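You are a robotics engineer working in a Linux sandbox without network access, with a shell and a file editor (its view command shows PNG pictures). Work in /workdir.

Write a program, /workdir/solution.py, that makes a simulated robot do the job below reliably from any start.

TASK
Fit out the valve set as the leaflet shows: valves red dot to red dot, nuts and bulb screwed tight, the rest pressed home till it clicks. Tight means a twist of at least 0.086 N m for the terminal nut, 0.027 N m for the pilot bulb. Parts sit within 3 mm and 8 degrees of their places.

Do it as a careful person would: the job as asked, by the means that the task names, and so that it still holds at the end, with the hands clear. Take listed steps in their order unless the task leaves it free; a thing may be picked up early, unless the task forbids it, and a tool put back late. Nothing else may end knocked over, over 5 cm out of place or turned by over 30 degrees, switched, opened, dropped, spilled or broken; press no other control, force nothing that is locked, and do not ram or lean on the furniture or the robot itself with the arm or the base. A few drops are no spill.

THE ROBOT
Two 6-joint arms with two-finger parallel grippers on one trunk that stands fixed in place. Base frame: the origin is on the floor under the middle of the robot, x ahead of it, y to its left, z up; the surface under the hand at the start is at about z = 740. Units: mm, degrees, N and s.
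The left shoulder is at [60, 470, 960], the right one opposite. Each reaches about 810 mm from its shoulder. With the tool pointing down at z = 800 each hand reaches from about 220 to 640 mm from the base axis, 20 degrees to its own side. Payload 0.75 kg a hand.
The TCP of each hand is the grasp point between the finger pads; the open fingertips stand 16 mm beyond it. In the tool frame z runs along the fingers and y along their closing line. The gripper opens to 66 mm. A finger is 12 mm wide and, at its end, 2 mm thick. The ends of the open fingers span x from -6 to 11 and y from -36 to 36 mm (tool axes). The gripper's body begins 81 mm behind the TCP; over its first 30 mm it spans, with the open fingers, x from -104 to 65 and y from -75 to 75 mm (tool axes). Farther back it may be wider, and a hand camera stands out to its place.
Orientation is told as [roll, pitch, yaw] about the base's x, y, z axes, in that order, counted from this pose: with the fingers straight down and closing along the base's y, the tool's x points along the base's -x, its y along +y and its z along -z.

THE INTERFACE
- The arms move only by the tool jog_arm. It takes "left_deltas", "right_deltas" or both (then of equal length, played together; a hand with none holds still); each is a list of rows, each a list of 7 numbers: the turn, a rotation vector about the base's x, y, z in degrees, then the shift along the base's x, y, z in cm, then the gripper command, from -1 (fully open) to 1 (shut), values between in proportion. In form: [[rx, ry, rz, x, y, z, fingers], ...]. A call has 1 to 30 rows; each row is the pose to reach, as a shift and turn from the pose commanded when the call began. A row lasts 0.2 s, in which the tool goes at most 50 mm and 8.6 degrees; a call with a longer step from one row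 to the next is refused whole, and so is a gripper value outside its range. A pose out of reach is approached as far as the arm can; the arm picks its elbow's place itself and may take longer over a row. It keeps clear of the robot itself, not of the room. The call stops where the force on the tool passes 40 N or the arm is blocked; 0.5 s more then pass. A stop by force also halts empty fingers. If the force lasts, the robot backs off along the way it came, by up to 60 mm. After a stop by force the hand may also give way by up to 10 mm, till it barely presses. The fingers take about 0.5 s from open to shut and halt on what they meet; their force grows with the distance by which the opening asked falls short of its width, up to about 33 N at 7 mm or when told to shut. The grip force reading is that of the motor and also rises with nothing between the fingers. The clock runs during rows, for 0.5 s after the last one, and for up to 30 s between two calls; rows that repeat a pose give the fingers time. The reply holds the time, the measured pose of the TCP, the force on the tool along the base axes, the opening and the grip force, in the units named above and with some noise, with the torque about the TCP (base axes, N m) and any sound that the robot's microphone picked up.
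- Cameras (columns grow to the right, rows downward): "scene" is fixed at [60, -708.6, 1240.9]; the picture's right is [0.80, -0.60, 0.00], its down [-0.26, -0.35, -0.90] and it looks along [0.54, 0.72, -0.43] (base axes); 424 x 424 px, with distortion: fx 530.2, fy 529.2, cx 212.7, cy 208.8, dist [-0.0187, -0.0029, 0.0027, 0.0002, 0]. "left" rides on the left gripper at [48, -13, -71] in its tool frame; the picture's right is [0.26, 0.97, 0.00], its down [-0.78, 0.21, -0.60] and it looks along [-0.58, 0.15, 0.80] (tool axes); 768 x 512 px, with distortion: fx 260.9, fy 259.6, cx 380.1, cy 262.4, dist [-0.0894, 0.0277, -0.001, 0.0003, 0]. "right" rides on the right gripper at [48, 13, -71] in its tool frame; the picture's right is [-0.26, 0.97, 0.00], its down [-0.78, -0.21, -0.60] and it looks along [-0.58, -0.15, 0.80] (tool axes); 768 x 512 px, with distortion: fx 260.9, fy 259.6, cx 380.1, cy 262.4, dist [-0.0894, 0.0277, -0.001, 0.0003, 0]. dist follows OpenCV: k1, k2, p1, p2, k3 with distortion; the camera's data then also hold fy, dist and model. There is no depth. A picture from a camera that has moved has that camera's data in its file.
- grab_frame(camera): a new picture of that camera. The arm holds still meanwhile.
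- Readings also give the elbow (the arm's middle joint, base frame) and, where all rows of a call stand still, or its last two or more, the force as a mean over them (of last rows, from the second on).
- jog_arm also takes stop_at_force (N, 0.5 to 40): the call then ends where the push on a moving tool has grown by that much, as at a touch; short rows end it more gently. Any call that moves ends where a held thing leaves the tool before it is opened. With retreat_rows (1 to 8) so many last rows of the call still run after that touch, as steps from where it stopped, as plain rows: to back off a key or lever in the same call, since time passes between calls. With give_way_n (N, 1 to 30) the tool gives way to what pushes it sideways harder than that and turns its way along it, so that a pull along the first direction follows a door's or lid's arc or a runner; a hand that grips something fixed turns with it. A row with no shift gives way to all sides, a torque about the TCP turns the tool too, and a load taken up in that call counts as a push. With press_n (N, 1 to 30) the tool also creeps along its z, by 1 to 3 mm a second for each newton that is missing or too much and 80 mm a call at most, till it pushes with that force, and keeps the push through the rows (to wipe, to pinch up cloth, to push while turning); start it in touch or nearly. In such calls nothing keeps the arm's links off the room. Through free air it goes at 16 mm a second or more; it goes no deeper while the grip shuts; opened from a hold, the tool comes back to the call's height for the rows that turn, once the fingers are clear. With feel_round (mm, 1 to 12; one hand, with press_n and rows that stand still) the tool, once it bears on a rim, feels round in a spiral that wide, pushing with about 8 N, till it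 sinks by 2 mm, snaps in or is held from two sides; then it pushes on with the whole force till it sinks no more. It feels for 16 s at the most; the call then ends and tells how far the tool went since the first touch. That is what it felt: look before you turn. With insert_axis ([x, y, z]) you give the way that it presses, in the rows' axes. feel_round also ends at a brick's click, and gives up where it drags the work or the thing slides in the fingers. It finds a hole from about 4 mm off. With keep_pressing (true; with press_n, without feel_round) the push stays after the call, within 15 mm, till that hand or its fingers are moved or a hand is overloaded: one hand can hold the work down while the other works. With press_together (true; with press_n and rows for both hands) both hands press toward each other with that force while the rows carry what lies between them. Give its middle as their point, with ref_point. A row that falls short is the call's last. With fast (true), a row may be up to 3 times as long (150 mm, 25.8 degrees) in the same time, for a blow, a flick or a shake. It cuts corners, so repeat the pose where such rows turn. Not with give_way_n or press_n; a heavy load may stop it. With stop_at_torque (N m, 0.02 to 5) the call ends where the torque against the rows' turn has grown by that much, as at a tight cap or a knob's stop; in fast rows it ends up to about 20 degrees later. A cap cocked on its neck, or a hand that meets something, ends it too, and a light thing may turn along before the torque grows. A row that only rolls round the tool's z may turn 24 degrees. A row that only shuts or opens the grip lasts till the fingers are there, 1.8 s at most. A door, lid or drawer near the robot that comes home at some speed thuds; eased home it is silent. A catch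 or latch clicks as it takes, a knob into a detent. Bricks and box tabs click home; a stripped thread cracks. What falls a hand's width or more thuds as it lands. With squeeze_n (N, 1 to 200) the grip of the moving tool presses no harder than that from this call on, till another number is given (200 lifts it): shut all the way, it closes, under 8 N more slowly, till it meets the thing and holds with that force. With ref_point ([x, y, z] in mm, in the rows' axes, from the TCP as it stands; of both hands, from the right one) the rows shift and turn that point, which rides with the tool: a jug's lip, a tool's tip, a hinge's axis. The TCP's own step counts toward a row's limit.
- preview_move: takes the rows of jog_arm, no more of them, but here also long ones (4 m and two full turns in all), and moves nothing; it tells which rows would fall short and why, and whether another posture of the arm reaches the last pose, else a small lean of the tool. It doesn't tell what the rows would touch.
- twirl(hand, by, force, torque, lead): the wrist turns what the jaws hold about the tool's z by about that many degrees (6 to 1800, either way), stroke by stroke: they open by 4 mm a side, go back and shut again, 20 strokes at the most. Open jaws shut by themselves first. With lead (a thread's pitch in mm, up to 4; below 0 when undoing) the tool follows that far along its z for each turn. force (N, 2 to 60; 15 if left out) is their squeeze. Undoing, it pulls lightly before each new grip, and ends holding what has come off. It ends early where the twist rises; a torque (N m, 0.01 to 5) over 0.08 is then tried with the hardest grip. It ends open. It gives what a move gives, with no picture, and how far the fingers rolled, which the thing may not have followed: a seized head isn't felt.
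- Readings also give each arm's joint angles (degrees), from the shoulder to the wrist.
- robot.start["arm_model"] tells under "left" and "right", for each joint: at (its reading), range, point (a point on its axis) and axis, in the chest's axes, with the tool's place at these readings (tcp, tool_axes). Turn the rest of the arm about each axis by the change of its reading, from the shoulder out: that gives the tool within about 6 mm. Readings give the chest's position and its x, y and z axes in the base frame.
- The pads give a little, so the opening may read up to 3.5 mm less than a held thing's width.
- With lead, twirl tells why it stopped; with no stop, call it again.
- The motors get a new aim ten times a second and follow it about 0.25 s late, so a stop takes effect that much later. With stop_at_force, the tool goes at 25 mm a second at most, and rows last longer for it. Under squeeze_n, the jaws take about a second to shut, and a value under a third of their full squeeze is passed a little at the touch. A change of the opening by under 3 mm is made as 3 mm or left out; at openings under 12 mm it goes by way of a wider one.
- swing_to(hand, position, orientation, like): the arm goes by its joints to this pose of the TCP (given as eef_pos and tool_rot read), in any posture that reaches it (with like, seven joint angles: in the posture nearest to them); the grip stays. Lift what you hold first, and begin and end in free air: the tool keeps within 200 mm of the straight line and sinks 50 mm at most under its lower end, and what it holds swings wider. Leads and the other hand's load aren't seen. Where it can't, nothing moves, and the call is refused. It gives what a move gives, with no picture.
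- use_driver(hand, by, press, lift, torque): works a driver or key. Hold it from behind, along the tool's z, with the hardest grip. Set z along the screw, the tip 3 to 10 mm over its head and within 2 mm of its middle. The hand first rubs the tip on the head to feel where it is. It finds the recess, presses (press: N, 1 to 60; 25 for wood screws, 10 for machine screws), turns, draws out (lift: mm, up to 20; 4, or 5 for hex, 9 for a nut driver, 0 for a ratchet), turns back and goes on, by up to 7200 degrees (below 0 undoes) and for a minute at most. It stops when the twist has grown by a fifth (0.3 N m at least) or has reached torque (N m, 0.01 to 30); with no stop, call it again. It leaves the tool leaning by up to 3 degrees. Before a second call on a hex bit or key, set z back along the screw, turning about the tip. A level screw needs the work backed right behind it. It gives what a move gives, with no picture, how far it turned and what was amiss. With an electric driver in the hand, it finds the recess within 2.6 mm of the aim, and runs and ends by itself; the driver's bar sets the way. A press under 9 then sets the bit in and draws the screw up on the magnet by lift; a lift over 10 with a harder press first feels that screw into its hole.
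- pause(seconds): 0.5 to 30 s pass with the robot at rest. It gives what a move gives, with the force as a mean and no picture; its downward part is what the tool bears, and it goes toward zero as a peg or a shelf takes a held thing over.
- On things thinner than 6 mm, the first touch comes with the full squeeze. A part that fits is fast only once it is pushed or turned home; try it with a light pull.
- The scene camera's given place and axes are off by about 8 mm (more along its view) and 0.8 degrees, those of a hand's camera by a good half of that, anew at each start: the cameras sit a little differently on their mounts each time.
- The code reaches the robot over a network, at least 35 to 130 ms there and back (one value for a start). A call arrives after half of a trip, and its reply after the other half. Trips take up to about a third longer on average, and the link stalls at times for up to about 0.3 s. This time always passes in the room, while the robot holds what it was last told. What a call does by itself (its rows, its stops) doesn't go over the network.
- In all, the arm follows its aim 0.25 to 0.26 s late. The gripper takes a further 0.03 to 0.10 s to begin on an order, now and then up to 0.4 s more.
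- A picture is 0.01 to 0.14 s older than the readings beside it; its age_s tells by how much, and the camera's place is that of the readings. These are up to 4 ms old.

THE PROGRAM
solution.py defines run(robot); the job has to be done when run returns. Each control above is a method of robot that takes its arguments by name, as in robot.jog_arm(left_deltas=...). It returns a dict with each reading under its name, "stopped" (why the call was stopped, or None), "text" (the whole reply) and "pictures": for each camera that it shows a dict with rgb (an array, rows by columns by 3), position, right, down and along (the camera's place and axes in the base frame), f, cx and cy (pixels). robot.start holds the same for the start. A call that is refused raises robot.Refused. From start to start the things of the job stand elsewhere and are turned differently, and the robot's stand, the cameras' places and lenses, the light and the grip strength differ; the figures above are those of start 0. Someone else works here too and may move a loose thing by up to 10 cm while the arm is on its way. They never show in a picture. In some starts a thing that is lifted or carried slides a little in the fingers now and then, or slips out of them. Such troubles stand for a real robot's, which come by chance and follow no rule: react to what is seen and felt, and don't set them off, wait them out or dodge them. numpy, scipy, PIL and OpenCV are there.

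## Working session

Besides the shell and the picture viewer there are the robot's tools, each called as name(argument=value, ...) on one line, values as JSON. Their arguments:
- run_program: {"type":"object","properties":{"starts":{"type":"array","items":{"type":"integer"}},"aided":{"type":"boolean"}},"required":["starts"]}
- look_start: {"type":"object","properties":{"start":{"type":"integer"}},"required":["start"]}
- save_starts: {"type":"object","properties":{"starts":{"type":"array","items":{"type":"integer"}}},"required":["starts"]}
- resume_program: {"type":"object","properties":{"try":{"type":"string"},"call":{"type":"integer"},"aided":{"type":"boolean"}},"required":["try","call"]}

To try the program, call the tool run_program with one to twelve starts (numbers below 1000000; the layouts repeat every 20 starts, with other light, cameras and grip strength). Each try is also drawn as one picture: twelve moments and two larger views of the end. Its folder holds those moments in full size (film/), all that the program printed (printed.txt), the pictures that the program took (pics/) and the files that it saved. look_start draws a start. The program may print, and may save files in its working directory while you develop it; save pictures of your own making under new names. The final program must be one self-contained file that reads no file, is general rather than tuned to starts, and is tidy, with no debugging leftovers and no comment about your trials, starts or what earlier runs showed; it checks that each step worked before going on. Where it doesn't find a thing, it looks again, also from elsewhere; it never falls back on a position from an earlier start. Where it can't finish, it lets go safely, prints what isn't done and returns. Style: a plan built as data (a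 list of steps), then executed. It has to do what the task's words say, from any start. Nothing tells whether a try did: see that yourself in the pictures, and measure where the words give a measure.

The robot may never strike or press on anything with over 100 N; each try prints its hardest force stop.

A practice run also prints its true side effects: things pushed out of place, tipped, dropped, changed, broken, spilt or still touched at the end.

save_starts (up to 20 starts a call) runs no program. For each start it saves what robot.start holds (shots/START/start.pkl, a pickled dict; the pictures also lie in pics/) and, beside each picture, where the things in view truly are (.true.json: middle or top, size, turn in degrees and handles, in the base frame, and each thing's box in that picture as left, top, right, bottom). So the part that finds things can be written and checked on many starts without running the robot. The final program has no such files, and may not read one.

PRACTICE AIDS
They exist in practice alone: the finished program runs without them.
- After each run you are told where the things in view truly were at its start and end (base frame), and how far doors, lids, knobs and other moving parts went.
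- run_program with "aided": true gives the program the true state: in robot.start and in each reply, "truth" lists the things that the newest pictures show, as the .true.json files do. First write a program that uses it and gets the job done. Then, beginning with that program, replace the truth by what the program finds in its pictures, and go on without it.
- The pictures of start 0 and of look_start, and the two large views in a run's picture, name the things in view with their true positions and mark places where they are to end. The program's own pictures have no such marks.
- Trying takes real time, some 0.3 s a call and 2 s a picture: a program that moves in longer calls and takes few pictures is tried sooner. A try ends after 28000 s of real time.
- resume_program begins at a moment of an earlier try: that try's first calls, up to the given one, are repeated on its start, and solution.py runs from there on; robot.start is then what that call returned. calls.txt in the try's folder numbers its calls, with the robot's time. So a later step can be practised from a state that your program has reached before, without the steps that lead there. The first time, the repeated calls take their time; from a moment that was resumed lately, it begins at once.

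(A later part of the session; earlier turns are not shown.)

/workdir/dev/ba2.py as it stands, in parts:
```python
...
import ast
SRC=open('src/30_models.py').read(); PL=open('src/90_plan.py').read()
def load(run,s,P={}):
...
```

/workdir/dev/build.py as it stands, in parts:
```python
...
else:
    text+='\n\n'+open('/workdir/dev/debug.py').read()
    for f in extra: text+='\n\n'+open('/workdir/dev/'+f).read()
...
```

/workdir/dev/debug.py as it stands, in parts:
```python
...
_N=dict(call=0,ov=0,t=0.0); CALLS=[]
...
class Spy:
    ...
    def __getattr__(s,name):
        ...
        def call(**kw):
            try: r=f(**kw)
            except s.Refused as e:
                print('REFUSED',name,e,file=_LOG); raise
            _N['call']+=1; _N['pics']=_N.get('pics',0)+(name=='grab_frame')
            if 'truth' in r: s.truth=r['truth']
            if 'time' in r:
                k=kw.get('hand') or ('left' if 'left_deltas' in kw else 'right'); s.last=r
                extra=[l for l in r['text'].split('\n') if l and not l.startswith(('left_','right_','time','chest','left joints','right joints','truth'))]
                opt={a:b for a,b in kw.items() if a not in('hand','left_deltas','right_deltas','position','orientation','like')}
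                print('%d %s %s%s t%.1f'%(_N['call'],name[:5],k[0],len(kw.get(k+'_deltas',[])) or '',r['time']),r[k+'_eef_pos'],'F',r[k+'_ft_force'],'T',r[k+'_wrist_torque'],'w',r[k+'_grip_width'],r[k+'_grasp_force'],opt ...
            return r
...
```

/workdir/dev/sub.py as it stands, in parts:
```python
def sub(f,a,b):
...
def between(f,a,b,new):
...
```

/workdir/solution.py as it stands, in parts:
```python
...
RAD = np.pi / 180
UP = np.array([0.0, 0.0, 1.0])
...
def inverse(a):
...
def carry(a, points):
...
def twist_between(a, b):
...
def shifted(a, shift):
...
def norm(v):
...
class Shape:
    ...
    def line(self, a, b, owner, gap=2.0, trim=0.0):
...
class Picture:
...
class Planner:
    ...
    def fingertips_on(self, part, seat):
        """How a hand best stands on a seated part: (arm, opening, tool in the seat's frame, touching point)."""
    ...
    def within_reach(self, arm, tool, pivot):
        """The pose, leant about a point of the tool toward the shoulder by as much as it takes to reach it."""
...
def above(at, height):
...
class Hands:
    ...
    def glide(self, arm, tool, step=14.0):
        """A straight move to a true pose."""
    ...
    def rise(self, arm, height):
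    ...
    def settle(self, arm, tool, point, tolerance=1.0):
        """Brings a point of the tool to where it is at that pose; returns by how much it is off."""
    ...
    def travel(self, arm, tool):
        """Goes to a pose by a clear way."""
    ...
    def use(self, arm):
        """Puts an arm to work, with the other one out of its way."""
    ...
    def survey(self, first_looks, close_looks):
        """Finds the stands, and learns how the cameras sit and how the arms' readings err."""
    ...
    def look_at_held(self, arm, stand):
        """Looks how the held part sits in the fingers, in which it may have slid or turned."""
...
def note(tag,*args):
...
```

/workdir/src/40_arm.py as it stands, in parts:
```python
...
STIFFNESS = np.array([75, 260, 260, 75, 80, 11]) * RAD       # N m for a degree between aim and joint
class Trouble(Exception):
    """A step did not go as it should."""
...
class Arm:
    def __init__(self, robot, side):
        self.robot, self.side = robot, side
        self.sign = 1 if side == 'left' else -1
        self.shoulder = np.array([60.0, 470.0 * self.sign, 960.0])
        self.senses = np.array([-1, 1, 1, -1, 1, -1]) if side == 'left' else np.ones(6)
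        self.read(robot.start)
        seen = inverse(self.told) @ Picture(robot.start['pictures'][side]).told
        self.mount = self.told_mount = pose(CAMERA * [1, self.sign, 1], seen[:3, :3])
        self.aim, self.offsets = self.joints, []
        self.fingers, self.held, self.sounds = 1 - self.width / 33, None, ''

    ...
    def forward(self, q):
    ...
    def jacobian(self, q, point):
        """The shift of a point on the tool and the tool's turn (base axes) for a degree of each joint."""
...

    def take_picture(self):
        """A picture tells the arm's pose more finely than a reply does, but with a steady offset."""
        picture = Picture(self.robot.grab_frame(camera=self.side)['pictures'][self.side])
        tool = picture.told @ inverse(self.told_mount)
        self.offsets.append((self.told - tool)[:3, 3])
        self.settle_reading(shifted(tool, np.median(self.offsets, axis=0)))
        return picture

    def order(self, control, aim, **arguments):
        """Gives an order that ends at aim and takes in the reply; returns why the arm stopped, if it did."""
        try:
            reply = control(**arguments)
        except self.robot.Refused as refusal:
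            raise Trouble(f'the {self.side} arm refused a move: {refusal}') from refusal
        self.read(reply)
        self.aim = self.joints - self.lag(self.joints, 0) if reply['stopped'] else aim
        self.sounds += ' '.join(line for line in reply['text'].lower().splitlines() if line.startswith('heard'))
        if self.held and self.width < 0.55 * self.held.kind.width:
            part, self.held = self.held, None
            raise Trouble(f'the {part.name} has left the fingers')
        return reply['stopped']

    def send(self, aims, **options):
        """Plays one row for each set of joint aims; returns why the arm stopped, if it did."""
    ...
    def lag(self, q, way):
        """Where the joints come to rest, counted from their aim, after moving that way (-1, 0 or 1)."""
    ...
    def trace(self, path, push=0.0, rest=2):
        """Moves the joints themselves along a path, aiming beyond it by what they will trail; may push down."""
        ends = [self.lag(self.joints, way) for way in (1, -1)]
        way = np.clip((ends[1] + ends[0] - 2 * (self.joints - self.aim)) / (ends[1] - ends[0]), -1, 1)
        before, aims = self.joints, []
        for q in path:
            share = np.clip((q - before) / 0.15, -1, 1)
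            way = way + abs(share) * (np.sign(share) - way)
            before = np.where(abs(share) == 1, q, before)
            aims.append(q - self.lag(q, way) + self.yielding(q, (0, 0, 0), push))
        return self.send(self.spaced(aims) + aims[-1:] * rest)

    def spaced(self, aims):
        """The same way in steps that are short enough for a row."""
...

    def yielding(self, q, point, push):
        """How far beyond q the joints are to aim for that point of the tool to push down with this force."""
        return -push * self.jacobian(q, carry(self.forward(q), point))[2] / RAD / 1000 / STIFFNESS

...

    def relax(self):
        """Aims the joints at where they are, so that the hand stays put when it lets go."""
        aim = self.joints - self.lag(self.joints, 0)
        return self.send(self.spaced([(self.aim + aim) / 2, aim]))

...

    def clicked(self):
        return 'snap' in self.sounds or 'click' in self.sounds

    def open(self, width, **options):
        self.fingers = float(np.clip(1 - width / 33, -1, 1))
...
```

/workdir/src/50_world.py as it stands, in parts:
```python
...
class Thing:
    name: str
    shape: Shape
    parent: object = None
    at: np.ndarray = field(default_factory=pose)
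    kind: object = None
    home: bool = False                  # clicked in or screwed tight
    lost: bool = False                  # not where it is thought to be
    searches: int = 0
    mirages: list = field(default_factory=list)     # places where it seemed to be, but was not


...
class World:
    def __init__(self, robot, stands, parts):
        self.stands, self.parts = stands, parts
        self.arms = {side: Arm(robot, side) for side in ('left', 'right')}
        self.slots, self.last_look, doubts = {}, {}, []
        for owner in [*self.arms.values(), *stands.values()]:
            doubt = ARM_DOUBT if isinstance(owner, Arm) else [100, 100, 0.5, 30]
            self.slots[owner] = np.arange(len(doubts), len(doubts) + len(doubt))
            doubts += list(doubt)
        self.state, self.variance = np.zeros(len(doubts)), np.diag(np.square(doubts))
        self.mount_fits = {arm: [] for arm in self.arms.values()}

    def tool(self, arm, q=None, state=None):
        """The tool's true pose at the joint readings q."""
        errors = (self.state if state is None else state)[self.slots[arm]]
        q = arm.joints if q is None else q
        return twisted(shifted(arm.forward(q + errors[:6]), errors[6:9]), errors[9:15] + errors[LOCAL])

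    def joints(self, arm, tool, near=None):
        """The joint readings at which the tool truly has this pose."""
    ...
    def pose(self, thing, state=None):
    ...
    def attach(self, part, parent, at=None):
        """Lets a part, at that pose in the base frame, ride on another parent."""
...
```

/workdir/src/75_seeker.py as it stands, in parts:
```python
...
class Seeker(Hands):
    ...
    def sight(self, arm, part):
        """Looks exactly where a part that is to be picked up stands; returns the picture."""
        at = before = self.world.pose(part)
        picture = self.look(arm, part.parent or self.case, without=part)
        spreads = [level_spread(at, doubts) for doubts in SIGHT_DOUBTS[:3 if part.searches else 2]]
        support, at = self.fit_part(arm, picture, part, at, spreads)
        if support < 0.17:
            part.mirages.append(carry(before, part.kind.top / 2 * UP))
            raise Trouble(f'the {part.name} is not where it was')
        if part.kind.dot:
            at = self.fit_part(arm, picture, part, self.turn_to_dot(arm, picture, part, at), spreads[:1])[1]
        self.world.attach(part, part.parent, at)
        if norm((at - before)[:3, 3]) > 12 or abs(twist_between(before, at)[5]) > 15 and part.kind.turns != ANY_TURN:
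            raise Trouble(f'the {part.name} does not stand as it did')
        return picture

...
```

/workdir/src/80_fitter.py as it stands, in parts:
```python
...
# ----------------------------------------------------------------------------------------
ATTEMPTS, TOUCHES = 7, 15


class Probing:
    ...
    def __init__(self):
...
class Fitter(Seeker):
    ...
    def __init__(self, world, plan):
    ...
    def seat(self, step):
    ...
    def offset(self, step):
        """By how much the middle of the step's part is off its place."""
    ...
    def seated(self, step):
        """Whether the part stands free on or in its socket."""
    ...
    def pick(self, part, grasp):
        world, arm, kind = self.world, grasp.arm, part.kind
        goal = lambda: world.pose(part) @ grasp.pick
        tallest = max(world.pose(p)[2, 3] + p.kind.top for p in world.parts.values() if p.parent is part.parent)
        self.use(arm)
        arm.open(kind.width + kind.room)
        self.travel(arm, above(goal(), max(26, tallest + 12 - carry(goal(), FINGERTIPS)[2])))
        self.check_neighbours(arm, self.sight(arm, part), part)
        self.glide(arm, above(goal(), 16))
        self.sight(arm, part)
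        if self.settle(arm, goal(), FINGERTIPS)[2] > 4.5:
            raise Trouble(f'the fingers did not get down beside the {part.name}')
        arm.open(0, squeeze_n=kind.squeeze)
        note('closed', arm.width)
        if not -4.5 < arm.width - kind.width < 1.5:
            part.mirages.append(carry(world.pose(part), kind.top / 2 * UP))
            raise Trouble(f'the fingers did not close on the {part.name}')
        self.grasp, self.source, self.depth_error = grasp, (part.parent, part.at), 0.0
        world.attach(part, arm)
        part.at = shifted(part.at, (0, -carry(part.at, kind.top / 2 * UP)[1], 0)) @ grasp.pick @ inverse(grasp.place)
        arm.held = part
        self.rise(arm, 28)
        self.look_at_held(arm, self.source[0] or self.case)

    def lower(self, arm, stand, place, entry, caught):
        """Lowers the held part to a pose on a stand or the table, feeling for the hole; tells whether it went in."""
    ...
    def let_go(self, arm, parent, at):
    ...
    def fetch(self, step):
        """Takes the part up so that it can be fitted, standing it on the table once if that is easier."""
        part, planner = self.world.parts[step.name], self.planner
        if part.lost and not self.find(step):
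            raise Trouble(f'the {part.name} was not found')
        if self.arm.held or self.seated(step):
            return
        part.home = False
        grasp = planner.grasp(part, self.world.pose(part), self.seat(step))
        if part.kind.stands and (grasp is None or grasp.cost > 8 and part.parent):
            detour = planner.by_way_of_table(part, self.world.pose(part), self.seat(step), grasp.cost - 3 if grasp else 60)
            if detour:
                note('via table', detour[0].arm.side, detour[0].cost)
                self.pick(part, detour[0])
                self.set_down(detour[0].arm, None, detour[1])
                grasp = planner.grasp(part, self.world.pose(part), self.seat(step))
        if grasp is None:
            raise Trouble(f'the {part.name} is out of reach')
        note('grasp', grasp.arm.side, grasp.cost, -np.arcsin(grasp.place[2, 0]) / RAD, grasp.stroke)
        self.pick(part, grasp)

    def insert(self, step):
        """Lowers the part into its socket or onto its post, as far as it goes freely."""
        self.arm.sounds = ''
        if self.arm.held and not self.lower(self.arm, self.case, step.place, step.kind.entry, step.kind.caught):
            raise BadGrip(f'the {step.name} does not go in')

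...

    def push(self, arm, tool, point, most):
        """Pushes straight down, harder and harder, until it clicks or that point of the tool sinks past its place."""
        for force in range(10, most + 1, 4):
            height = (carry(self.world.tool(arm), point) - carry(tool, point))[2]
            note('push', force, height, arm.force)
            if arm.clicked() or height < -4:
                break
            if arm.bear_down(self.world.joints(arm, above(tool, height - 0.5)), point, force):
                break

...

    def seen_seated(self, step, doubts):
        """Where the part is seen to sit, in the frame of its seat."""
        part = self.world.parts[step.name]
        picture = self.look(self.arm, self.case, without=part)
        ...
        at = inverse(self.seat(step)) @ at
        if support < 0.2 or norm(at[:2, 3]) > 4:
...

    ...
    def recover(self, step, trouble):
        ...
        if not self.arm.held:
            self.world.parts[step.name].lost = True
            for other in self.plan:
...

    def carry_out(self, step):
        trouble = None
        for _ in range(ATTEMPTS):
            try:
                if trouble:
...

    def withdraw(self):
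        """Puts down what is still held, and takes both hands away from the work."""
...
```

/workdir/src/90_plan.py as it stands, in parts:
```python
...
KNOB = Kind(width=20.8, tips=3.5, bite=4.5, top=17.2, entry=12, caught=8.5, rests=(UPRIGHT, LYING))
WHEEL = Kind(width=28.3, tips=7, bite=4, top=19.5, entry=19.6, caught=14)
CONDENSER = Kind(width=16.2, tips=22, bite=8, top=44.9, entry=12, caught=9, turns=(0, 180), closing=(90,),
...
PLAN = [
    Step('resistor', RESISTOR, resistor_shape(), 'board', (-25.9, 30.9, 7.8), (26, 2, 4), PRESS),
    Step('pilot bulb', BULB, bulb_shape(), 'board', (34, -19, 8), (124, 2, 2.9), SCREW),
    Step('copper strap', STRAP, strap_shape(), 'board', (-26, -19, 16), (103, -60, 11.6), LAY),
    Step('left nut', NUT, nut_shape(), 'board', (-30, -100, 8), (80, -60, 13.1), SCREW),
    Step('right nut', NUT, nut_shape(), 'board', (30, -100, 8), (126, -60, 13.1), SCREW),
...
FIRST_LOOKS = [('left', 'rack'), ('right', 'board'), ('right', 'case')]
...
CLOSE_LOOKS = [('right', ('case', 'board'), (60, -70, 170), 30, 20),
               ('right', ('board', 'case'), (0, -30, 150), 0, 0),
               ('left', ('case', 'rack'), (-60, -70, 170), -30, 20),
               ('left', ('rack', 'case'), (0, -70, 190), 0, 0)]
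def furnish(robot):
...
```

```bash
cd /workdir; cat src/20_picture.py
```

```text
# ----------------------------------------------------------------------------------------
# Pictures, and fitting a shape's pose to the edges in a picture
# ----------------------------------------------------------------------------------------
class Picture:
    def __init__(self, data):
        self.rgb = np.ascontiguousarray(data['rgb'])
        self.image = cv2.GaussianBlur(self.rgb.astype('f4'), (0, 0), 0.6)
        self.focus = np.array([data['f'], data.get('fy', data['f'])], float)
        self.centre = np.array([data['cx'], data['cy']], float)
        self.lens = np.array(data.get('dist', np.zeros(5)), float)
        self.size = np.array(self.rgb.shape[1::-1])
        u, _, v = np.linalg.svd(np.array([data['right'], data['down'], data['along']], float).T)
        self.told = pose(data['position'], u @ v)
        self._maps = None

    def project(self, points):
        depth = np.maximum(points[..., 2], 1e-3)
        x, y = np.clip(points[..., 0] / depth, -9, 9), np.clip(points[..., 1] / depth, -9, 9)
        k1, k2, p1, p2, k3 = self.lens
        r = x * x + y * y
        near = np.minimum(r, 5)
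        scale = 1 + near * (k1 + near * (k2 + near * k3))
        bent = np.stack([x * scale + 2 * p1 * x * y + p2 * (r + 2 * x * x),
                         y * scale + 2 * p2 * x * y + p1 * (r + 2 * y * y)], -1)
        return bent * self.focus + self.centre

    def rays(self, pixels):
        matrix = np.array([[self.focus[0], 0, self.centre[0]], [0, self.focus[1], self.centre[1]], [0, 0, 1]])
        flat = cv2.undistortPointsIter(np.array(pixels, float).reshape(-1, 1, 2), matrix, self.lens,
                                       None, None, (cv2.TERM_CRITERIA_COUNT, 12, 0))[:, 0]
        return unit(np.c_[flat, np.ones(len(flat))])

    def shows(self, pixels, margin=4):
        return ((pixels > margin) & (pixels < self.size - 1 - margin)).all(-1)

    def sample(self, pixels):
        pixels = pixels.astype('f4')
        return cv2.remap(self.image, pixels[..., 0], pixels[..., 1], cv2.INTER_LINEAR,
                         borderMode=cv2.BORDER_REPLICATE)

    def edge_maps(self):
        """At half size, for 8 directions: how clear an edge across that direction is, spread out a little."""
        if self._maps is None:
            small = cv2.resize(self.image, None, fx=0.5, fy=0.5, interpolation=cv2.INTER_AREA)
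            small = np.log(small + 25)
            gx, gy = (cv2.Sobel(small, cv2.CV_32F, *d, scale=0.25) for d in ((1, 0), (0, 1)))
            xx, yy, xy = (cv2.transform(g, np.ones((1, 3), 'f4')) for g in (gx * gx, gy * gy, gx * gy))
            power = xx + yy + 1e-9
            strength = power / (power + 0.05)
            maps = []
            for a in np.arange(8) * np.pi / 8:
                c, s = float(np.cos(a)), float(np.sin(a))
                fitting = np.square(np.square((xx * (c * c) + yy * (s * s) + xy * (2 * c * s)) / power))
                clear = cv2.GaussianBlur(cv2.dilate(strength * fitting, np.ones((2, 2), 'u1')), (0, 0), 0.9)
                maps.append(clear - cv2.blur(clear, (15, 15)) * 0.8)
            self._maps = np.array(maps)
        return self._maps


class Outline:
    """The edge points of a shape that the camera should see, with the colours expected on both sides."""

    def __init__(self, picture, shape, at, others, up, spacing=4.0, margin=4):
        self.picture, self.at = picture, at
        rows = shape.contour(inverse(at)[:3, 3])
        points, tangents = carry(at, rows[:, :3]), rows[:, 3:6] @ at[:3, :3].T
        pixels = picture.project(points)
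        along = (picture.project(points + 0.05 * tangents) - pixels) * 20
        step = np.linalg.norm(along, axis=1)
        steep = np.linalg.norm(np.cross(unit(tangents), unit(points)), axis=1) > 0.2
        stride = np.clip(np.round(spacing / np.maximum(step, 1e-3)), 1, 9)
        index = np.nonzero((points[:, 2] > 10) & picture.shows(pixels, margin) & steep
                           & (rows[:, 7] % stride == stride // 2))[0]
        points, tangents, count = points[index], tangents[index], len(index)
        distance = np.linalg.norm(points, axis=1)
        aside = unit(np.cross(points, tangents)) * (1.3 * distance / picture.focus[0])[:, None]
        sight = Sight([(shape, at)] + others)
        reach, which, facing = sight.cast(unit(np.r_[points - aside, points + aside]))
        colours = sight.colours(which, facing, up).reshape(2, count, 3)
        steady = np.where(which >= 0, sight.solids[which, 7], BENCH[3]).reshape(2, count).min(0)
        reach, which, facing = reach.reshape(2, count), which.reshape(2, count), facing.reshape(2, count, 3)
        own = (which >= 0) & (which < sight.first[1])
        slack = 1.0 + 0.03 * distance
        touching = own & (abs(reach - distance) < np.where(which == rows[index, 6], 3 * slack, slack))
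        covered = ~own & (reach < distance - slack)
        crease = (facing[0] * facing[1]).sum(1) < 0.85
        jump = abs(np.minimum(reach[0], 1e4) - np.minimum(reach[1], 1e4)) > 3 * slack
        differ = abs(colours[0] - colours[1]).max(1) > 12
        keep = touching.any(0) & ~covered.any(0) & (crease | jump | differ)
        self.index = index[keep]
        self.points, self.pixels, self.owner = rows[self.index, :3], pixels[self.index], rows[self.index, 6]
        normal = unit(along[self.index][:, ::-1] * [-1, 1])
        toward = picture.project(points[keep] + aside[keep]) - self.pixels
        self.normal = normal * np.sign((normal * toward).sum(1))[:, None]
        self.colours = colours[:, keep]
        change = (self.colours[1] - self.colours[0]) / (self.colours.mean((0, 2))[:, None] + 25)
        self.change = unit(change)
        contrast = np.linalg.norm(change, axis=1)
        self.sure = np.clip((contrast - 0.25) / 0.35, 0, 1) * steady[keep]
        self.weight = np.clip(0.35 + contrast, 0, 1)
        self.count = len(self.index)

    def motion(self):
        """How each point's pixel moves with a twist of the shape: count x 2 x 6."""
        points = carry(self.at, self.points)
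        moves = [np.broadcast_to(axis, points.shape) for axis in self.at[:3, :3].T]
        moves += [np.cross(axis, points - self.at[:3, 3]) * RAD for axis in self.at[:3, :3].T]
        moved = self.picture.project(points + 0.01 * np.array(moves))
        return ((moved - self.pixels) * 100).transpose(1, 2, 0)

    def edges(self, span):
        """Along each normal, within span pixels: the places of the edges found and their clearness."""
        offsets = np.arange(-span - 2, span + 3)
        line = self.pixels[:, None] + offsets[None, :, None] * self.normal[:, None]
        side = (self.normal[:, ::-1] * [-1, 1])[:, None]
        profile = (self.picture.sample(line + 0.8 * side) + self.picture.sample(line - 0.8 * side)) / 2
        change = profile[:, 2:] - profile[:, :-2]
        size = np.linalg.norm(change, axis=2)
        agreeing = np.maximum(np.einsum('nkj,nj->nk', change, self.change), 0)
        value = self.sure[:, None] * agreeing + (1 - self.sure[:, None]) * size
        before, here, after = value[:, :-2], value[:, 1:-1], value[:, 2:]
        peak = (here > before) & (here >= after)
        place = offsets[2:-2] + 0.5 * (before - after) / np.minimum(before - 2 * here + after, -1e-6) * peak
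        relative = here / (profile[:, 2:-2].mean(2) + 25)
        return place, peak * relative ** 2 / (relative ** 2 + 0.16 ** 2) * np.minimum(1, 0.7 + 0.6 * relative)


@dataclass
class Fit:
    at: np.ndarray
    information: np.ndarray
    support: float
    count: int
    score: float
    outline: Outline = None
    found: np.ndarray = None
    trust: np.ndarray = None

    def noise(self):
        return np.linalg.inv(self.information + 1e-4 * np.eye(6)) + np.diag([0.08] * 3 + [0.04] * 3) ** 2


def search(picture, shape, at, spread, others, up, tries=500, keep=3, seed=0):
    """Coarse search round a pose; the columns of spread are twists of one standard deviation."""
    outline = Outline(picture, shape, at, others, up, spacing=6.0)
    if outline.count < 12:
        return [at]
    random = np.random.default_rng(seed)
    use = np.sort(random.permutation(outline.count)[:260])
    maps = picture.edge_maps()
    motion = (outline.motion()[use] @ spread / 2).astype('f4')
    start = (outline.pixels[use] / 2 + 0.75).astype('f4')
    plane = np.round(np.arctan2(*outline.normal[use].T[::-1]) / np.pi * 8).astype(int) % 8
    weight = (outline.weight[use] / outline.weight[use].sum()).astype('f4')
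    height, width = maps.shape[1:]

    def merit(steps):
        steps = steps.astype('f4')
        x = np.clip(start[:, 0] + steps @ motion[:, 0].T, 0, width - 1).astype(int)
        y = np.clip(start[:, 1] + steps @ motion[:, 1].T, 0, height - 1).astype(int)
        return maps.ravel()[(plane * height + y) * width + x] @ weight - 0.004 * (steps ** 2).sum(1)

    rates, basis = np.linalg.eigh(np.einsum('nij,nik->jk', motion, motion) / len(use))
    rates = np.sqrt(np.maximum(rates, 1e-9))
    steps = random.normal(size=(2 * tries, len(rates))) * np.where(np.arange(len(rates)) >= len(rates) - 2, 1.3, 0.6)
    steps = np.r_[steps @ basis.T, np.zeros((1, len(rates)))]
    values = merit(steps)
    for pixels, parents in ((1.8, 24), (1.3, 16), (0.9, 12), (0.6, 8)):
        best, order = [], np.argsort(-values)[:tries // 2]
        spots = steps[order] @ basis * rates
        free = np.ones(len(order), bool)
        while free.any() and len(best) < parents:
            k = free.argmax()
            best.append(order[k])
            free &= np.linalg.norm(spots - spots[k], axis=1) > 1.6
        brood = random.normal(size=(len(best), tries // 2 // len(best), len(rates))) * np.minimum(pixels / rates, 0.7)
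        brood[:, 0] = 0
        steps = steps[best][:, None] + brood @ basis.T
        values = merit(steps.reshape(-1, len(rates)))
        winners = values.reshape(len(best), -1).argmax(1)
        steps, values = steps[np.arange(len(best)), winners], values.reshape(len(best), -1).max(1)
    order = np.argsort(-values)[:keep]
    return [twisted(at, spread @ steps[k]) for k in order if values[k] > 0.8 * values.max() or k == order[0]]


def refine(picture, shape, at, prior, spread, others, up, rounds=((6, 2.5), (3, 1.0))):
    """Pulls a pose onto the edges; it is held toward prior by spread, and moves only within spread."""
    fit = Fit(at, np.zeros((6, 6)), 0.0, 0, 0.0)
    for span, width in rounds:
        outline = Outline(picture, shape, at, others, up)
        if outline.count < 8:
            return Fit(at, np.zeros((6, 6)), 0.0, outline.count, 0.0)
        place, clear = outline.edges(span)
        full = np.einsum('ni,nij->nj', outline.normal, outline.motion())
        slope = full @ spread
        before = np.linalg.lstsq(spread, twist_between(prior, at), rcond=None)[0]
        step, rows = np.zeros(spread.shape[1]), np.arange(outline.count)
        share = min(1.0, (40 / outline.count) ** 0.6)
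        for sigma in np.geomspace(width, 0.8, 6):
            likely = clear * np.exp(-0.5 * ((place - (slope @ step)[:, None]) / sigma) ** 2)
            best = likely.argmax(1)
            found, value = place[rows, best], likely[rows, best]
            trust = outline.weight * value * value / (likely.sum(1) + 0.08)
            weight = trust * share / (0.5 * sigma) ** 2
            step = np.linalg.solve((slope.T * weight) @ slope + np.eye(len(step)), (slope.T * weight) @ found - before)
        at = twisted(at, spread @ step)
        support = float(value @ outline.weight / outline.weight.sum())
        score = float((value - 0.2) @ outline.weight) * share - 0.25 * float((before + step) @ (before + step))
        fit = Fit(at, (full.T * weight) @ full, support, outline.count, score, outline, found, trust)
    return fit


def locate(picture, shape, prior, spread, others, up, tries=500, seed=0):
    starts = search(picture, shape, prior, spread, others, up, tries, seed=seed)
    fits = [refine(picture, shape, at, prior, spread, others, up, ((6, 2.5),)) for at in starts]
    return refine(picture, shape, max(fits, key=lambda f: f.score).at, prior, spread, others, up, ((3, 1.2),))
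```

```bash
cd /workdir; for r in 312 313 309 306; do echo == $r; awk '/=====/{on=/wheel/; if(on)print} on&&/FOOT|push|held|TROUBLE|STATE/' runs/017_start$r/log.txt | sed -E 's/ +/ /g' | cut -c1-110 | awk '/FOOT (25|21|18)/{next} {print}' | awk -v r=$r '/=====/{n++; k=0} {k++; if((r==313&&n==2||r!=313&&n==1)&&k<22)print}'; done
```

```text
== 312
 [671] ===== left wheel
 [671] STATE [349.74 95.83 -46.1 ] tilt [0. 0.] yaw 5.73
 [682] held 0 depth 0.26 change [-0.22 0.07 -0.07 0.1 -0.31 -0.01]
 [686] held 0 depth 0.18 change [ 0.07 -0.1 0. 0.23 -0.28 -0.04]
 [688] held 0 depth 0.28 change [-0.04 0.03 -0. -0.06 -0.18 0.01]
 [689] FOOT 6.50 [ 0.11 -1.38 4.85] probe [0. 0.] drift [0. 0. 0.]
 [690] FOOT 3.00 [ 0.84 -0.09 1.14] probe [0. 0.] drift [ 0.07 -0.83 0. ]
 [691] FOOT -1.50 [0.86 0.02 1.04] probe [0. 0.] drift [ 0.57 -0.88 0. ]
 [704] held 0 depth -0.27 change [-0.03 0.15 -0.1 0.1 -0.9 -0. ]
 [707] held 0 depth 0.57 change [-0.22 -0.1 0. -0.32 -0.71 0.03]
 [709] held 0 depth 1.12 change [-0.07 0.11 -0.04 -0.17 0.3 0.02]
 [713] FOOT 14.60 [ 1.63 1.93 15.67] probe [0. 0.] drift [-0.64 -2.34 0. ]
 [714] FOOT 11.10 [ 1.98 2.54 12.65] probe [0. 0.] drift [-0.64 -2.34 0. ]
 [715] FOOT 7.60 [ 2.9 1.7 12.66] probe [0. 0.] drift [-0.64 -2.34 0. ]
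 [715] push 10 12.66 [-1.8 2.6 7.8]
 [716] push 14 12.76 [-3.7 2.4 12.3]
 [717] push 18 12.75 [-4.3 4.3 17.4]
 [718] push 22 12.75 [ 3.6 -0.2 20.8]
 [719] push 26 12.75 [ 1.6 -0.4 23.8]
 [720] push 30 12.65 [-3.3 4.1 24. ]
 [721] STATE [-2.31 3.19 11.67] tilt [-0.22 -0.12] yaw 0.48
== 313
 [652] ===== right wheel
 [652] STATE [380.43 65.73 -45.98] tilt [0. 0.] yaw -12.06
 [664] held 0 depth -0.26 change [-0.14 -0.11 -0.12 0.39 -0.28 -0.21]
 [668] held 0 depth -0.39 change [ 0.07 -0.04 0.01 0.11 -0.03 -0.06]
 [670] held 0 depth -0.94 change [-0.12 0.08 -0.08 -0.07 -0.2 0.04]
 [674] FOOT 14.60 [-1.84 -0.29 12.42] probe [0. 0.] drift [ 0.27 -1.2 0. ]
 [675] FOOT 11.10 [-1.38 1.48 12.4 ] probe [0. 0.] drift [ 0.27 -1.2 0. ]
 [676] FOOT 7.60 [-0.2 3.51 12.18] probe [0. 0.] drift [ 0.27 -1.2 0. ]
 [676] push 10 12.18 [3. 2.6 6.6]
 [677] push 14 12.17 [ 4. 4.7 10.9]
 [678] push 18 12.07 [ 3.7 6.5 14.5]
 [679] push 22 11.99 [ 0.9 0.3 18.1]
 [680] push 26 11.71 [-3.2 -2. 20.9]
 [681] push 30 11.62 [ 5.9 9.1 29.3]
 [682] STATE [-1.95 -0.6 11.52] tilt [-0.14 -0.38] yaw 0.20
 [684] held 0 depth -1.05 change [-0.04 -0.02 -0.03 -0.09 0.14 0.05]
 [684] STATE [-2.15 -1.28 12.14] tilt [-0.02 -0.18] yaw 0.33
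 [696] push 10 11.69 [-1.3 1.1 5.2]
 [697] push 14 -1.10 [-0.2 0.2 0.5]
 [698] push 18 -4.81 [-2.8 4.2 19.6]
 [700] TROUBLE the right wheel does not click home
== 309
 [558] ===== left wheel
 [558] STATE [425.32 176.75 -46.13] tilt [0. 0.] yaw -27.22
 [570] held 0 depth 0.20 change [-0.59 0.03 -0.26 -0.26 -0.83 0.19]
 [573] held 0 depth -0.23 change [ 0.11 -0.13 -0.03 0.08 0.64 -0.05]
 [575] held 0 depth -0.06 change [-0.19 0.03 -0.07 -0.04 -1.49 0.03]
 [579] FOOT 14.60 [-1.12 1.22 14.31] probe [0. 0.] drift [ 0.13 -1.54 0. ]
 [580] FOOT 11.10 [-0.97 2.46 12.85] probe [0. 0.] drift [ 0.13 -1.54 0. ]
 [581] FOOT 7.60 [ 0.1 3.41 12.78] probe [0. 0.] drift [ 0.13 -1.54 0. ]
 [581] push 10 12.78 [-0.9 -0.3 3.1]
 [582] push 14 12.77 [ 3.4 4.9 11.3]
 [583] push 18 12.76 [ 5.5 6.6 14.5]
 [584] push 22 -1.02 [ 2.4 4.2 13.5]
 [585] push 26 -2.20 [ 0.8 0.1 25.8]
 [585] STATE [ 1.44 -1.31 -2.2 ] tilt [-0.73 0.54] yaw 0.06
== 306
 [631] ===== left wheel
 [631] STATE [352.64 98.5 -46.1 ] tilt [0. 0.] yaw -6.46
 [642] held 0 depth 0.10 change [-0.62 -0.05 -0.25 0.24 -0.11 -0.24]
 [646] held 0 depth -0.26 change [ 0.09 -0.08 -0.02 0.31 0.39 -0.32]
 [648] held 0 depth -0.05 change [-0.01 0.05 0.02 -0.19 -0.18 0.2 ]
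 [652] FOOT 14.60 [ 0.22 1.81 16.01] probe [0. 0.] drift [-0.48 -1.52 0. ]
 [653] FOOT 11.10 [ 0.11 2.2 12.83] probe [0. 0.] drift [-0.48 -1.52 0. ]
 [654] FOOT 7.60 [ 0.43 3.42 12.79] probe [0. 0.] drift [-0.48 -1.52 0. ]
 [654] push 10 12.79 [-6.3 -8. 4.9]
 [655] push 14 12.82 [ 5.8 8.2 10.9]
 [656] push 18 2.84 [ 4.3 5.5 11.2]
 [657] push 22 0.47 [ 1.8 2.3 19.6]
 [658] push 26 0.39 [-4.9 -8.8 24.8]
 [659] push 30 -0.72 [ 4.4 7.5 24.2]
 [659] STATE [ 0.58 -1.04 -0.72] tilt [-0.53 0.06] yaw 0.06
```

```bash
cd /workdir; rm -rf dev/src_ctx6; cp -r src dev/src_ctx6; cat dev/sub.py dev/build.py; python - <<'E'
import sys; sys.path.insert(0,'/workdir/dev')
from sub import *
f='src/40_arm.py'
sub(f,"""    def __init__(self, robot, side):
        self.robot, self.side = robot, side
""","""    def __init__(self, robot, side, sounds):
        self.robot, self.side, self.sounds = robot, side, sounds
""")
sub(f,"self.fingers, self.held, self.sounds = 1 - self.width / 33, None, ''","self.fingers, self.held = 1 - self.width / 33, None")
sub(f,"""        picture = Picture(self.robot.grab_frame(camera=self.side)['pictures'][self.side])
""","""        picture = Picture(self.listen(self.robot.grab_frame(camera=self.side))['pictures'][self.side])
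""")
sub(f,"""    def take_picture(self):""","""    def listen(self, reply):
        self.sounds += [line for line in reply.get('text', '').lower().splitlines() if line.startswith('heard')]
        return reply

    def take_picture(self):""")
sub(f,"reply = control(**arguments)","reply = self.listen(control(**arguments))")
sub(f,"""        self.sounds += ' '.join(line for line in reply['text'].lower().splitlines() if line.startswith('heard'))
""","")
sub(f,"self.yielding(q, (0, 0, 0), push))","self.yielding(q, (0, 0, 0), -push * UP))")
between(f,"    def yielding(","    def relax(",'''    def yielding(self, q, point, force):
        """How far beyond q the joints are to aim for that point of the tool to exert this force."""
        return force @ self.jacobian(q, carry(self.forward(q), point))[:3] / RAD / 1000 / STIFFNESS

    def bear_down(self, q, point, force):
        aim = q - self.lag(q, np.array([0, 1, 0, 0, 0, 0])) + self.yielding(q, point, force)
        return self.send(self.spaced([(self.aim + aim) / 2, aim, aim]))

''')
sub(f,"""    def clicked(self):
        return 'snap' in self.sounds or 'click' in self.sounds

""","")
f='src/50_world.py'
sub(f,"""        self.stands, self.parts = stands, parts
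        self.arms = {side: Arm(robot, side) for side""","""        self.stands, self.parts, self.sounds = stands, parts, []
        self.arms = {side: Arm(robot, side, self.sounds) for side""")
sub(f,"""    lost: bool""","""    stuck: bool = False                 # in its socket, but it would not go home
    lost: bool""")
sub(f,"""    def tool(self, arm, q=None""","""    def clicked(self):
        return any('snap' in sound or 'click' in sound for sound in self.sounds)

    def tool(self, arm, q=None""")
f='src/75_seeker.py'
sub(f,"SIGHT_DOUBTS[:3 if part.searches else 2]","SIGHT_DOUBTS[:3 if part.searches or part.parent is self.case else 2]")
f='src/80_fitter.py'
sub(f,"""        if self.arm.held or self.seated(step):
            return
        part.home = False
""","""        if self.arm.held or self.seated(step) and not part.stuck:
            return
        part.home = part.stuck = False
""")
sub(f,"""        self.rise(arm, 28)
        self.look_at_held""","""        self.rise(arm, 28)
        world.sounds.clear()
        self.look_at_held""")
sub(f,"""        self.arm.sounds = ''
        if self.arm.held and not self.lower""","""        if self.arm.held and not self.lower""")
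between(f,"    def push(","    def seen_seated(",'''    def push(self, arm, tool, point, forces):
        """Pushes down until it clicks or that point of the tool sinks past its place; steers a tipping part back."""
        steer = np.zeros(3)
        for force in forces:
            off = carry(self.world.tool(arm), point) - carry(tool, point)
            note('push', force, off[2], off[:2], 'steer', steer[:2], arm.force)
            if self.world.clicked() or off[2] < -4:
                break
            steer = steer - 0.5 * (off - np.clip(off, -0.7, 0.7)) * [1, 1, 0]
            steer *= 4 / max(4, norm(steer))
            if arm.bear_down(self.world.joints(arm, above(tool, off[2] - 0.5)), point, steer - force * UP):
                break
        note('pushed', carry(self.world.tool(arm), point) - carry(tool, point))
        arm.relax()

    def press(self, step):
        """Presses the part home till it clicks: in the grip, or else with the fingertips from above."""
        part, arm, kind = self.world.parts[step.name], self.arm, step.kind
        if arm.held:
            tool = self.planner.within_reach(arm, self.seat(step) @ inverse(part.at), part.at[:3, 3])
            self.push(arm, tool, carry(part.at, (kind.tips + kind.bite) * UP), GRIP_PUSHES)
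            if not self.world.clicked():
                self.look_at_held(arm, self.case)
                if self.offset(step)[2] > kind.caught:
                    raise Trouble(f'the {part.name} is not in its socket')
            self.let_go(arm, self.case, self.seat(step) if self.world.clicked() else self.world.pose(part))
            self.rise(arm, 30)
        if not self.world.clicked():
            self.press_from_above(step)
        part.home, part.stuck = self.world.clicked(), not self.world.clicked()
        if part.stuck:
            raise Trouble(f'the {part.name} does not click home')

    def press_from_above(self, step):
        part = self.world.parts[step.name]
        arm, opening, tool, point = self.planner.fingertips_on(part, self.seat(step))
        self.use(arm)
        self.travel(arm, above(self.seat(step) @ tool, 28))
        arm.open(opening)
        at = self.seen_seated(step, (0.7, 0.7, 1.5, 2.5, 2.5, 2))
        self.world.attach(part, self.case, self.seat(step) @ at)
        tool, top = self.seat(step) @ tool, part.kind.top * UP
        landing = shifted(tool, (carry(self.world.pose(part), top) - carry(self.seat(step), top)) * [1, 1, 0])
        note('landing', (landing - tool)[:2, 3], twist_between(pose(), at))
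        self.settle(arm, above(landing, part.kind.caught + 3), point)
        for height in np.arange(part.kind.caught - 1, -2, -3):
            self.glide(arm, above(landing, height))
            if (carry(self.world.tool(arm), point) - carry(tool, point))[2] > height + 2:
                break
        self.push(arm, tool, point, TOP_PUSHES)
        self.rise(arm, 30)

''')
sub(f,"ATTEMPTS, TOUCHES = 7, 15\n","""ATTEMPTS, TOUCHES = 7, 15
GRIP_PUSHES, TOP_PUSHES = (10, 14, 18, 22, 26, 30), (12, 18, 24, 28, 32, 35, 37, 37, 39, 39, 42, 45)     # N
""")
sub(f,"self.world.parts[step.name].lost = True","self.world.parts[step.name].lost = not self.world.parts[step.name].stuck")
sub(f,"""        trouble = None
        for _ in range(ATTEMPTS):""","""        trouble = None
        self.world.sounds.clear()
        for _ in range(ATTEMPTS):""")
f='src/90_plan.py'
sub(f,"top=19.5, entry=19.6, caught=14","top=19.5, entry=13, caught=8.5")
E
cat > dev/x_valves.py <<'E'
def run(robot):
    fitter=Fitter(furnish(robot),PLAN); fitter.survey(FIRST_LOOKS,CLOSE_LOOKS)
    for st in PLAN:
        if not any(k in st.name for k in ('valve','coil','wheel')): continue
        note('=====',st.name,fitter)
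        try: fitter.carry_out(st)
        except Trouble as t: print('FAILED',st.name,t); break
    fitter.withdraw()
E
python dev/build.py dev/x_valves.py; tail -25 solution.py; python -c "import solution"
```

```text
def sub(f,a,b):
    f='/workdir/'+f; s=open(f).read(); assert s.count(a)==1,(f,a,s.count(a)); open(f,'w').write(s.replace(a,b))
def between(f,a,b,new):
    f='/workdir/'+f; s=open(f).read(); i=s.index(a); j=s.index(b,i) if b else len(s); open(f,'w').write(s[:i]+new+s[j:])
import glob,sys,re
extra=sys.argv[1:]
src=sorted(glob.glob('/workdir/src/*.py'))
text='\n\n'.join(open(f).read().strip('\n')+'\n' for f in src)
if extra==['final']:
    text=''.join(l for l in text.splitlines(True) if not l.strip().startswith('note('))
else:
    text+='\n\n'+open('/workdir/dev/debug.py').read()
    for f in extra: text+='\n\n'+open('/workdir/dev/'+f).read()
    text+='\n_run=run\ndef run(robot):\n    c=time.process_time()\n    try: _run(Spy(robot))\n    finally: print("cpu %.0f calls %d"%(time.process_time()-c,_N["call"]))\n'
compile(text,'solution.py','exec'); open('/workdir/solution.py','w').write(text); print(len(text.splitlines()),'lines')
        if v['last'] is not None: W.last_look[a]=v['last']
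    for n,(p,at) in d['things'].items(): get(n).parent,get(n).at=get(p),at
if _LOG is not sys.stdout:
    _fit_part=Hands.fit_part
    def _spy_fit(self,arm,picture,part,*spreads):
        r=_fit_part(self,arm,picture,part,*spreads)
        with open('snaps.pkl','ab') as f: pickle.dump(dict(snapshot(self.world),side=arm.side,part=part.name,result=r,prior=spreads[0],why=sys._getframe(1).f_code.co_name,pic=_N.get('pics',0)),f)
        return r
    Hands.fit_part=_spy_fit
def begin(robot,resume=None):
    """resume=(run,step name)"""
    if resume:
        d=pickle.load(open('/workdir/runs/%s/step_%s.pkl'%resume,'rb')); robot.start=dict(robot.start,pictures=pickle.load(open('/workdir/shots/0/start.pkl','rb'))['pictures'])
    F=Fitter(furnish(robot),PLAN)
    if resume: restore(F.world,d); _N['call']=d['call']
    else: F.survey(FIRST_LOOKS,CLOSE_LOOKS)
    return F
def mark(F,st):
    note('=====',st.name); pickle.dump(snapshot(F.world,True),open('step_%s.pkl'%st.name,'wb'))

_run=run
def run(robot):
    c=time.process_time()
    try: _run(Spy(robot))
    finally: print("cpu %.0f calls %d"%(time.process_time()-c,_N["call"]))Traceback (most recent call last):
  File "/workdir/dev/build.py", line 9, in <module>
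    for f in extra: text+='\n\n'+open('/workdir/dev/'+f).read()
                                 ~~~~^^^^^^^^^^^^^^^^^^^
FileNotFoundError: [Errno 2] No such file or directory: '/workdir/dev/dev/x_valves.py'
```

```bash
cd /workdir; python - <<'E'
import sys; sys.path.insert(0,'/workdir/dev')
from sub import *
sub('dev/debug.py',"            if 'time' in r:","""            if 'time' not in r and ('heard' in r.get('text','') or _N['call']<4): print(_N['call'],'grab',list(r),r.get('text'),file=_LOG)
            if 'time' in r:""")
E
python dev/build.py x_valves.py; python -c "import solution"; grep -n "arm.sounds\|arm.clicked" solution.py
```

```text
2055 lines
```

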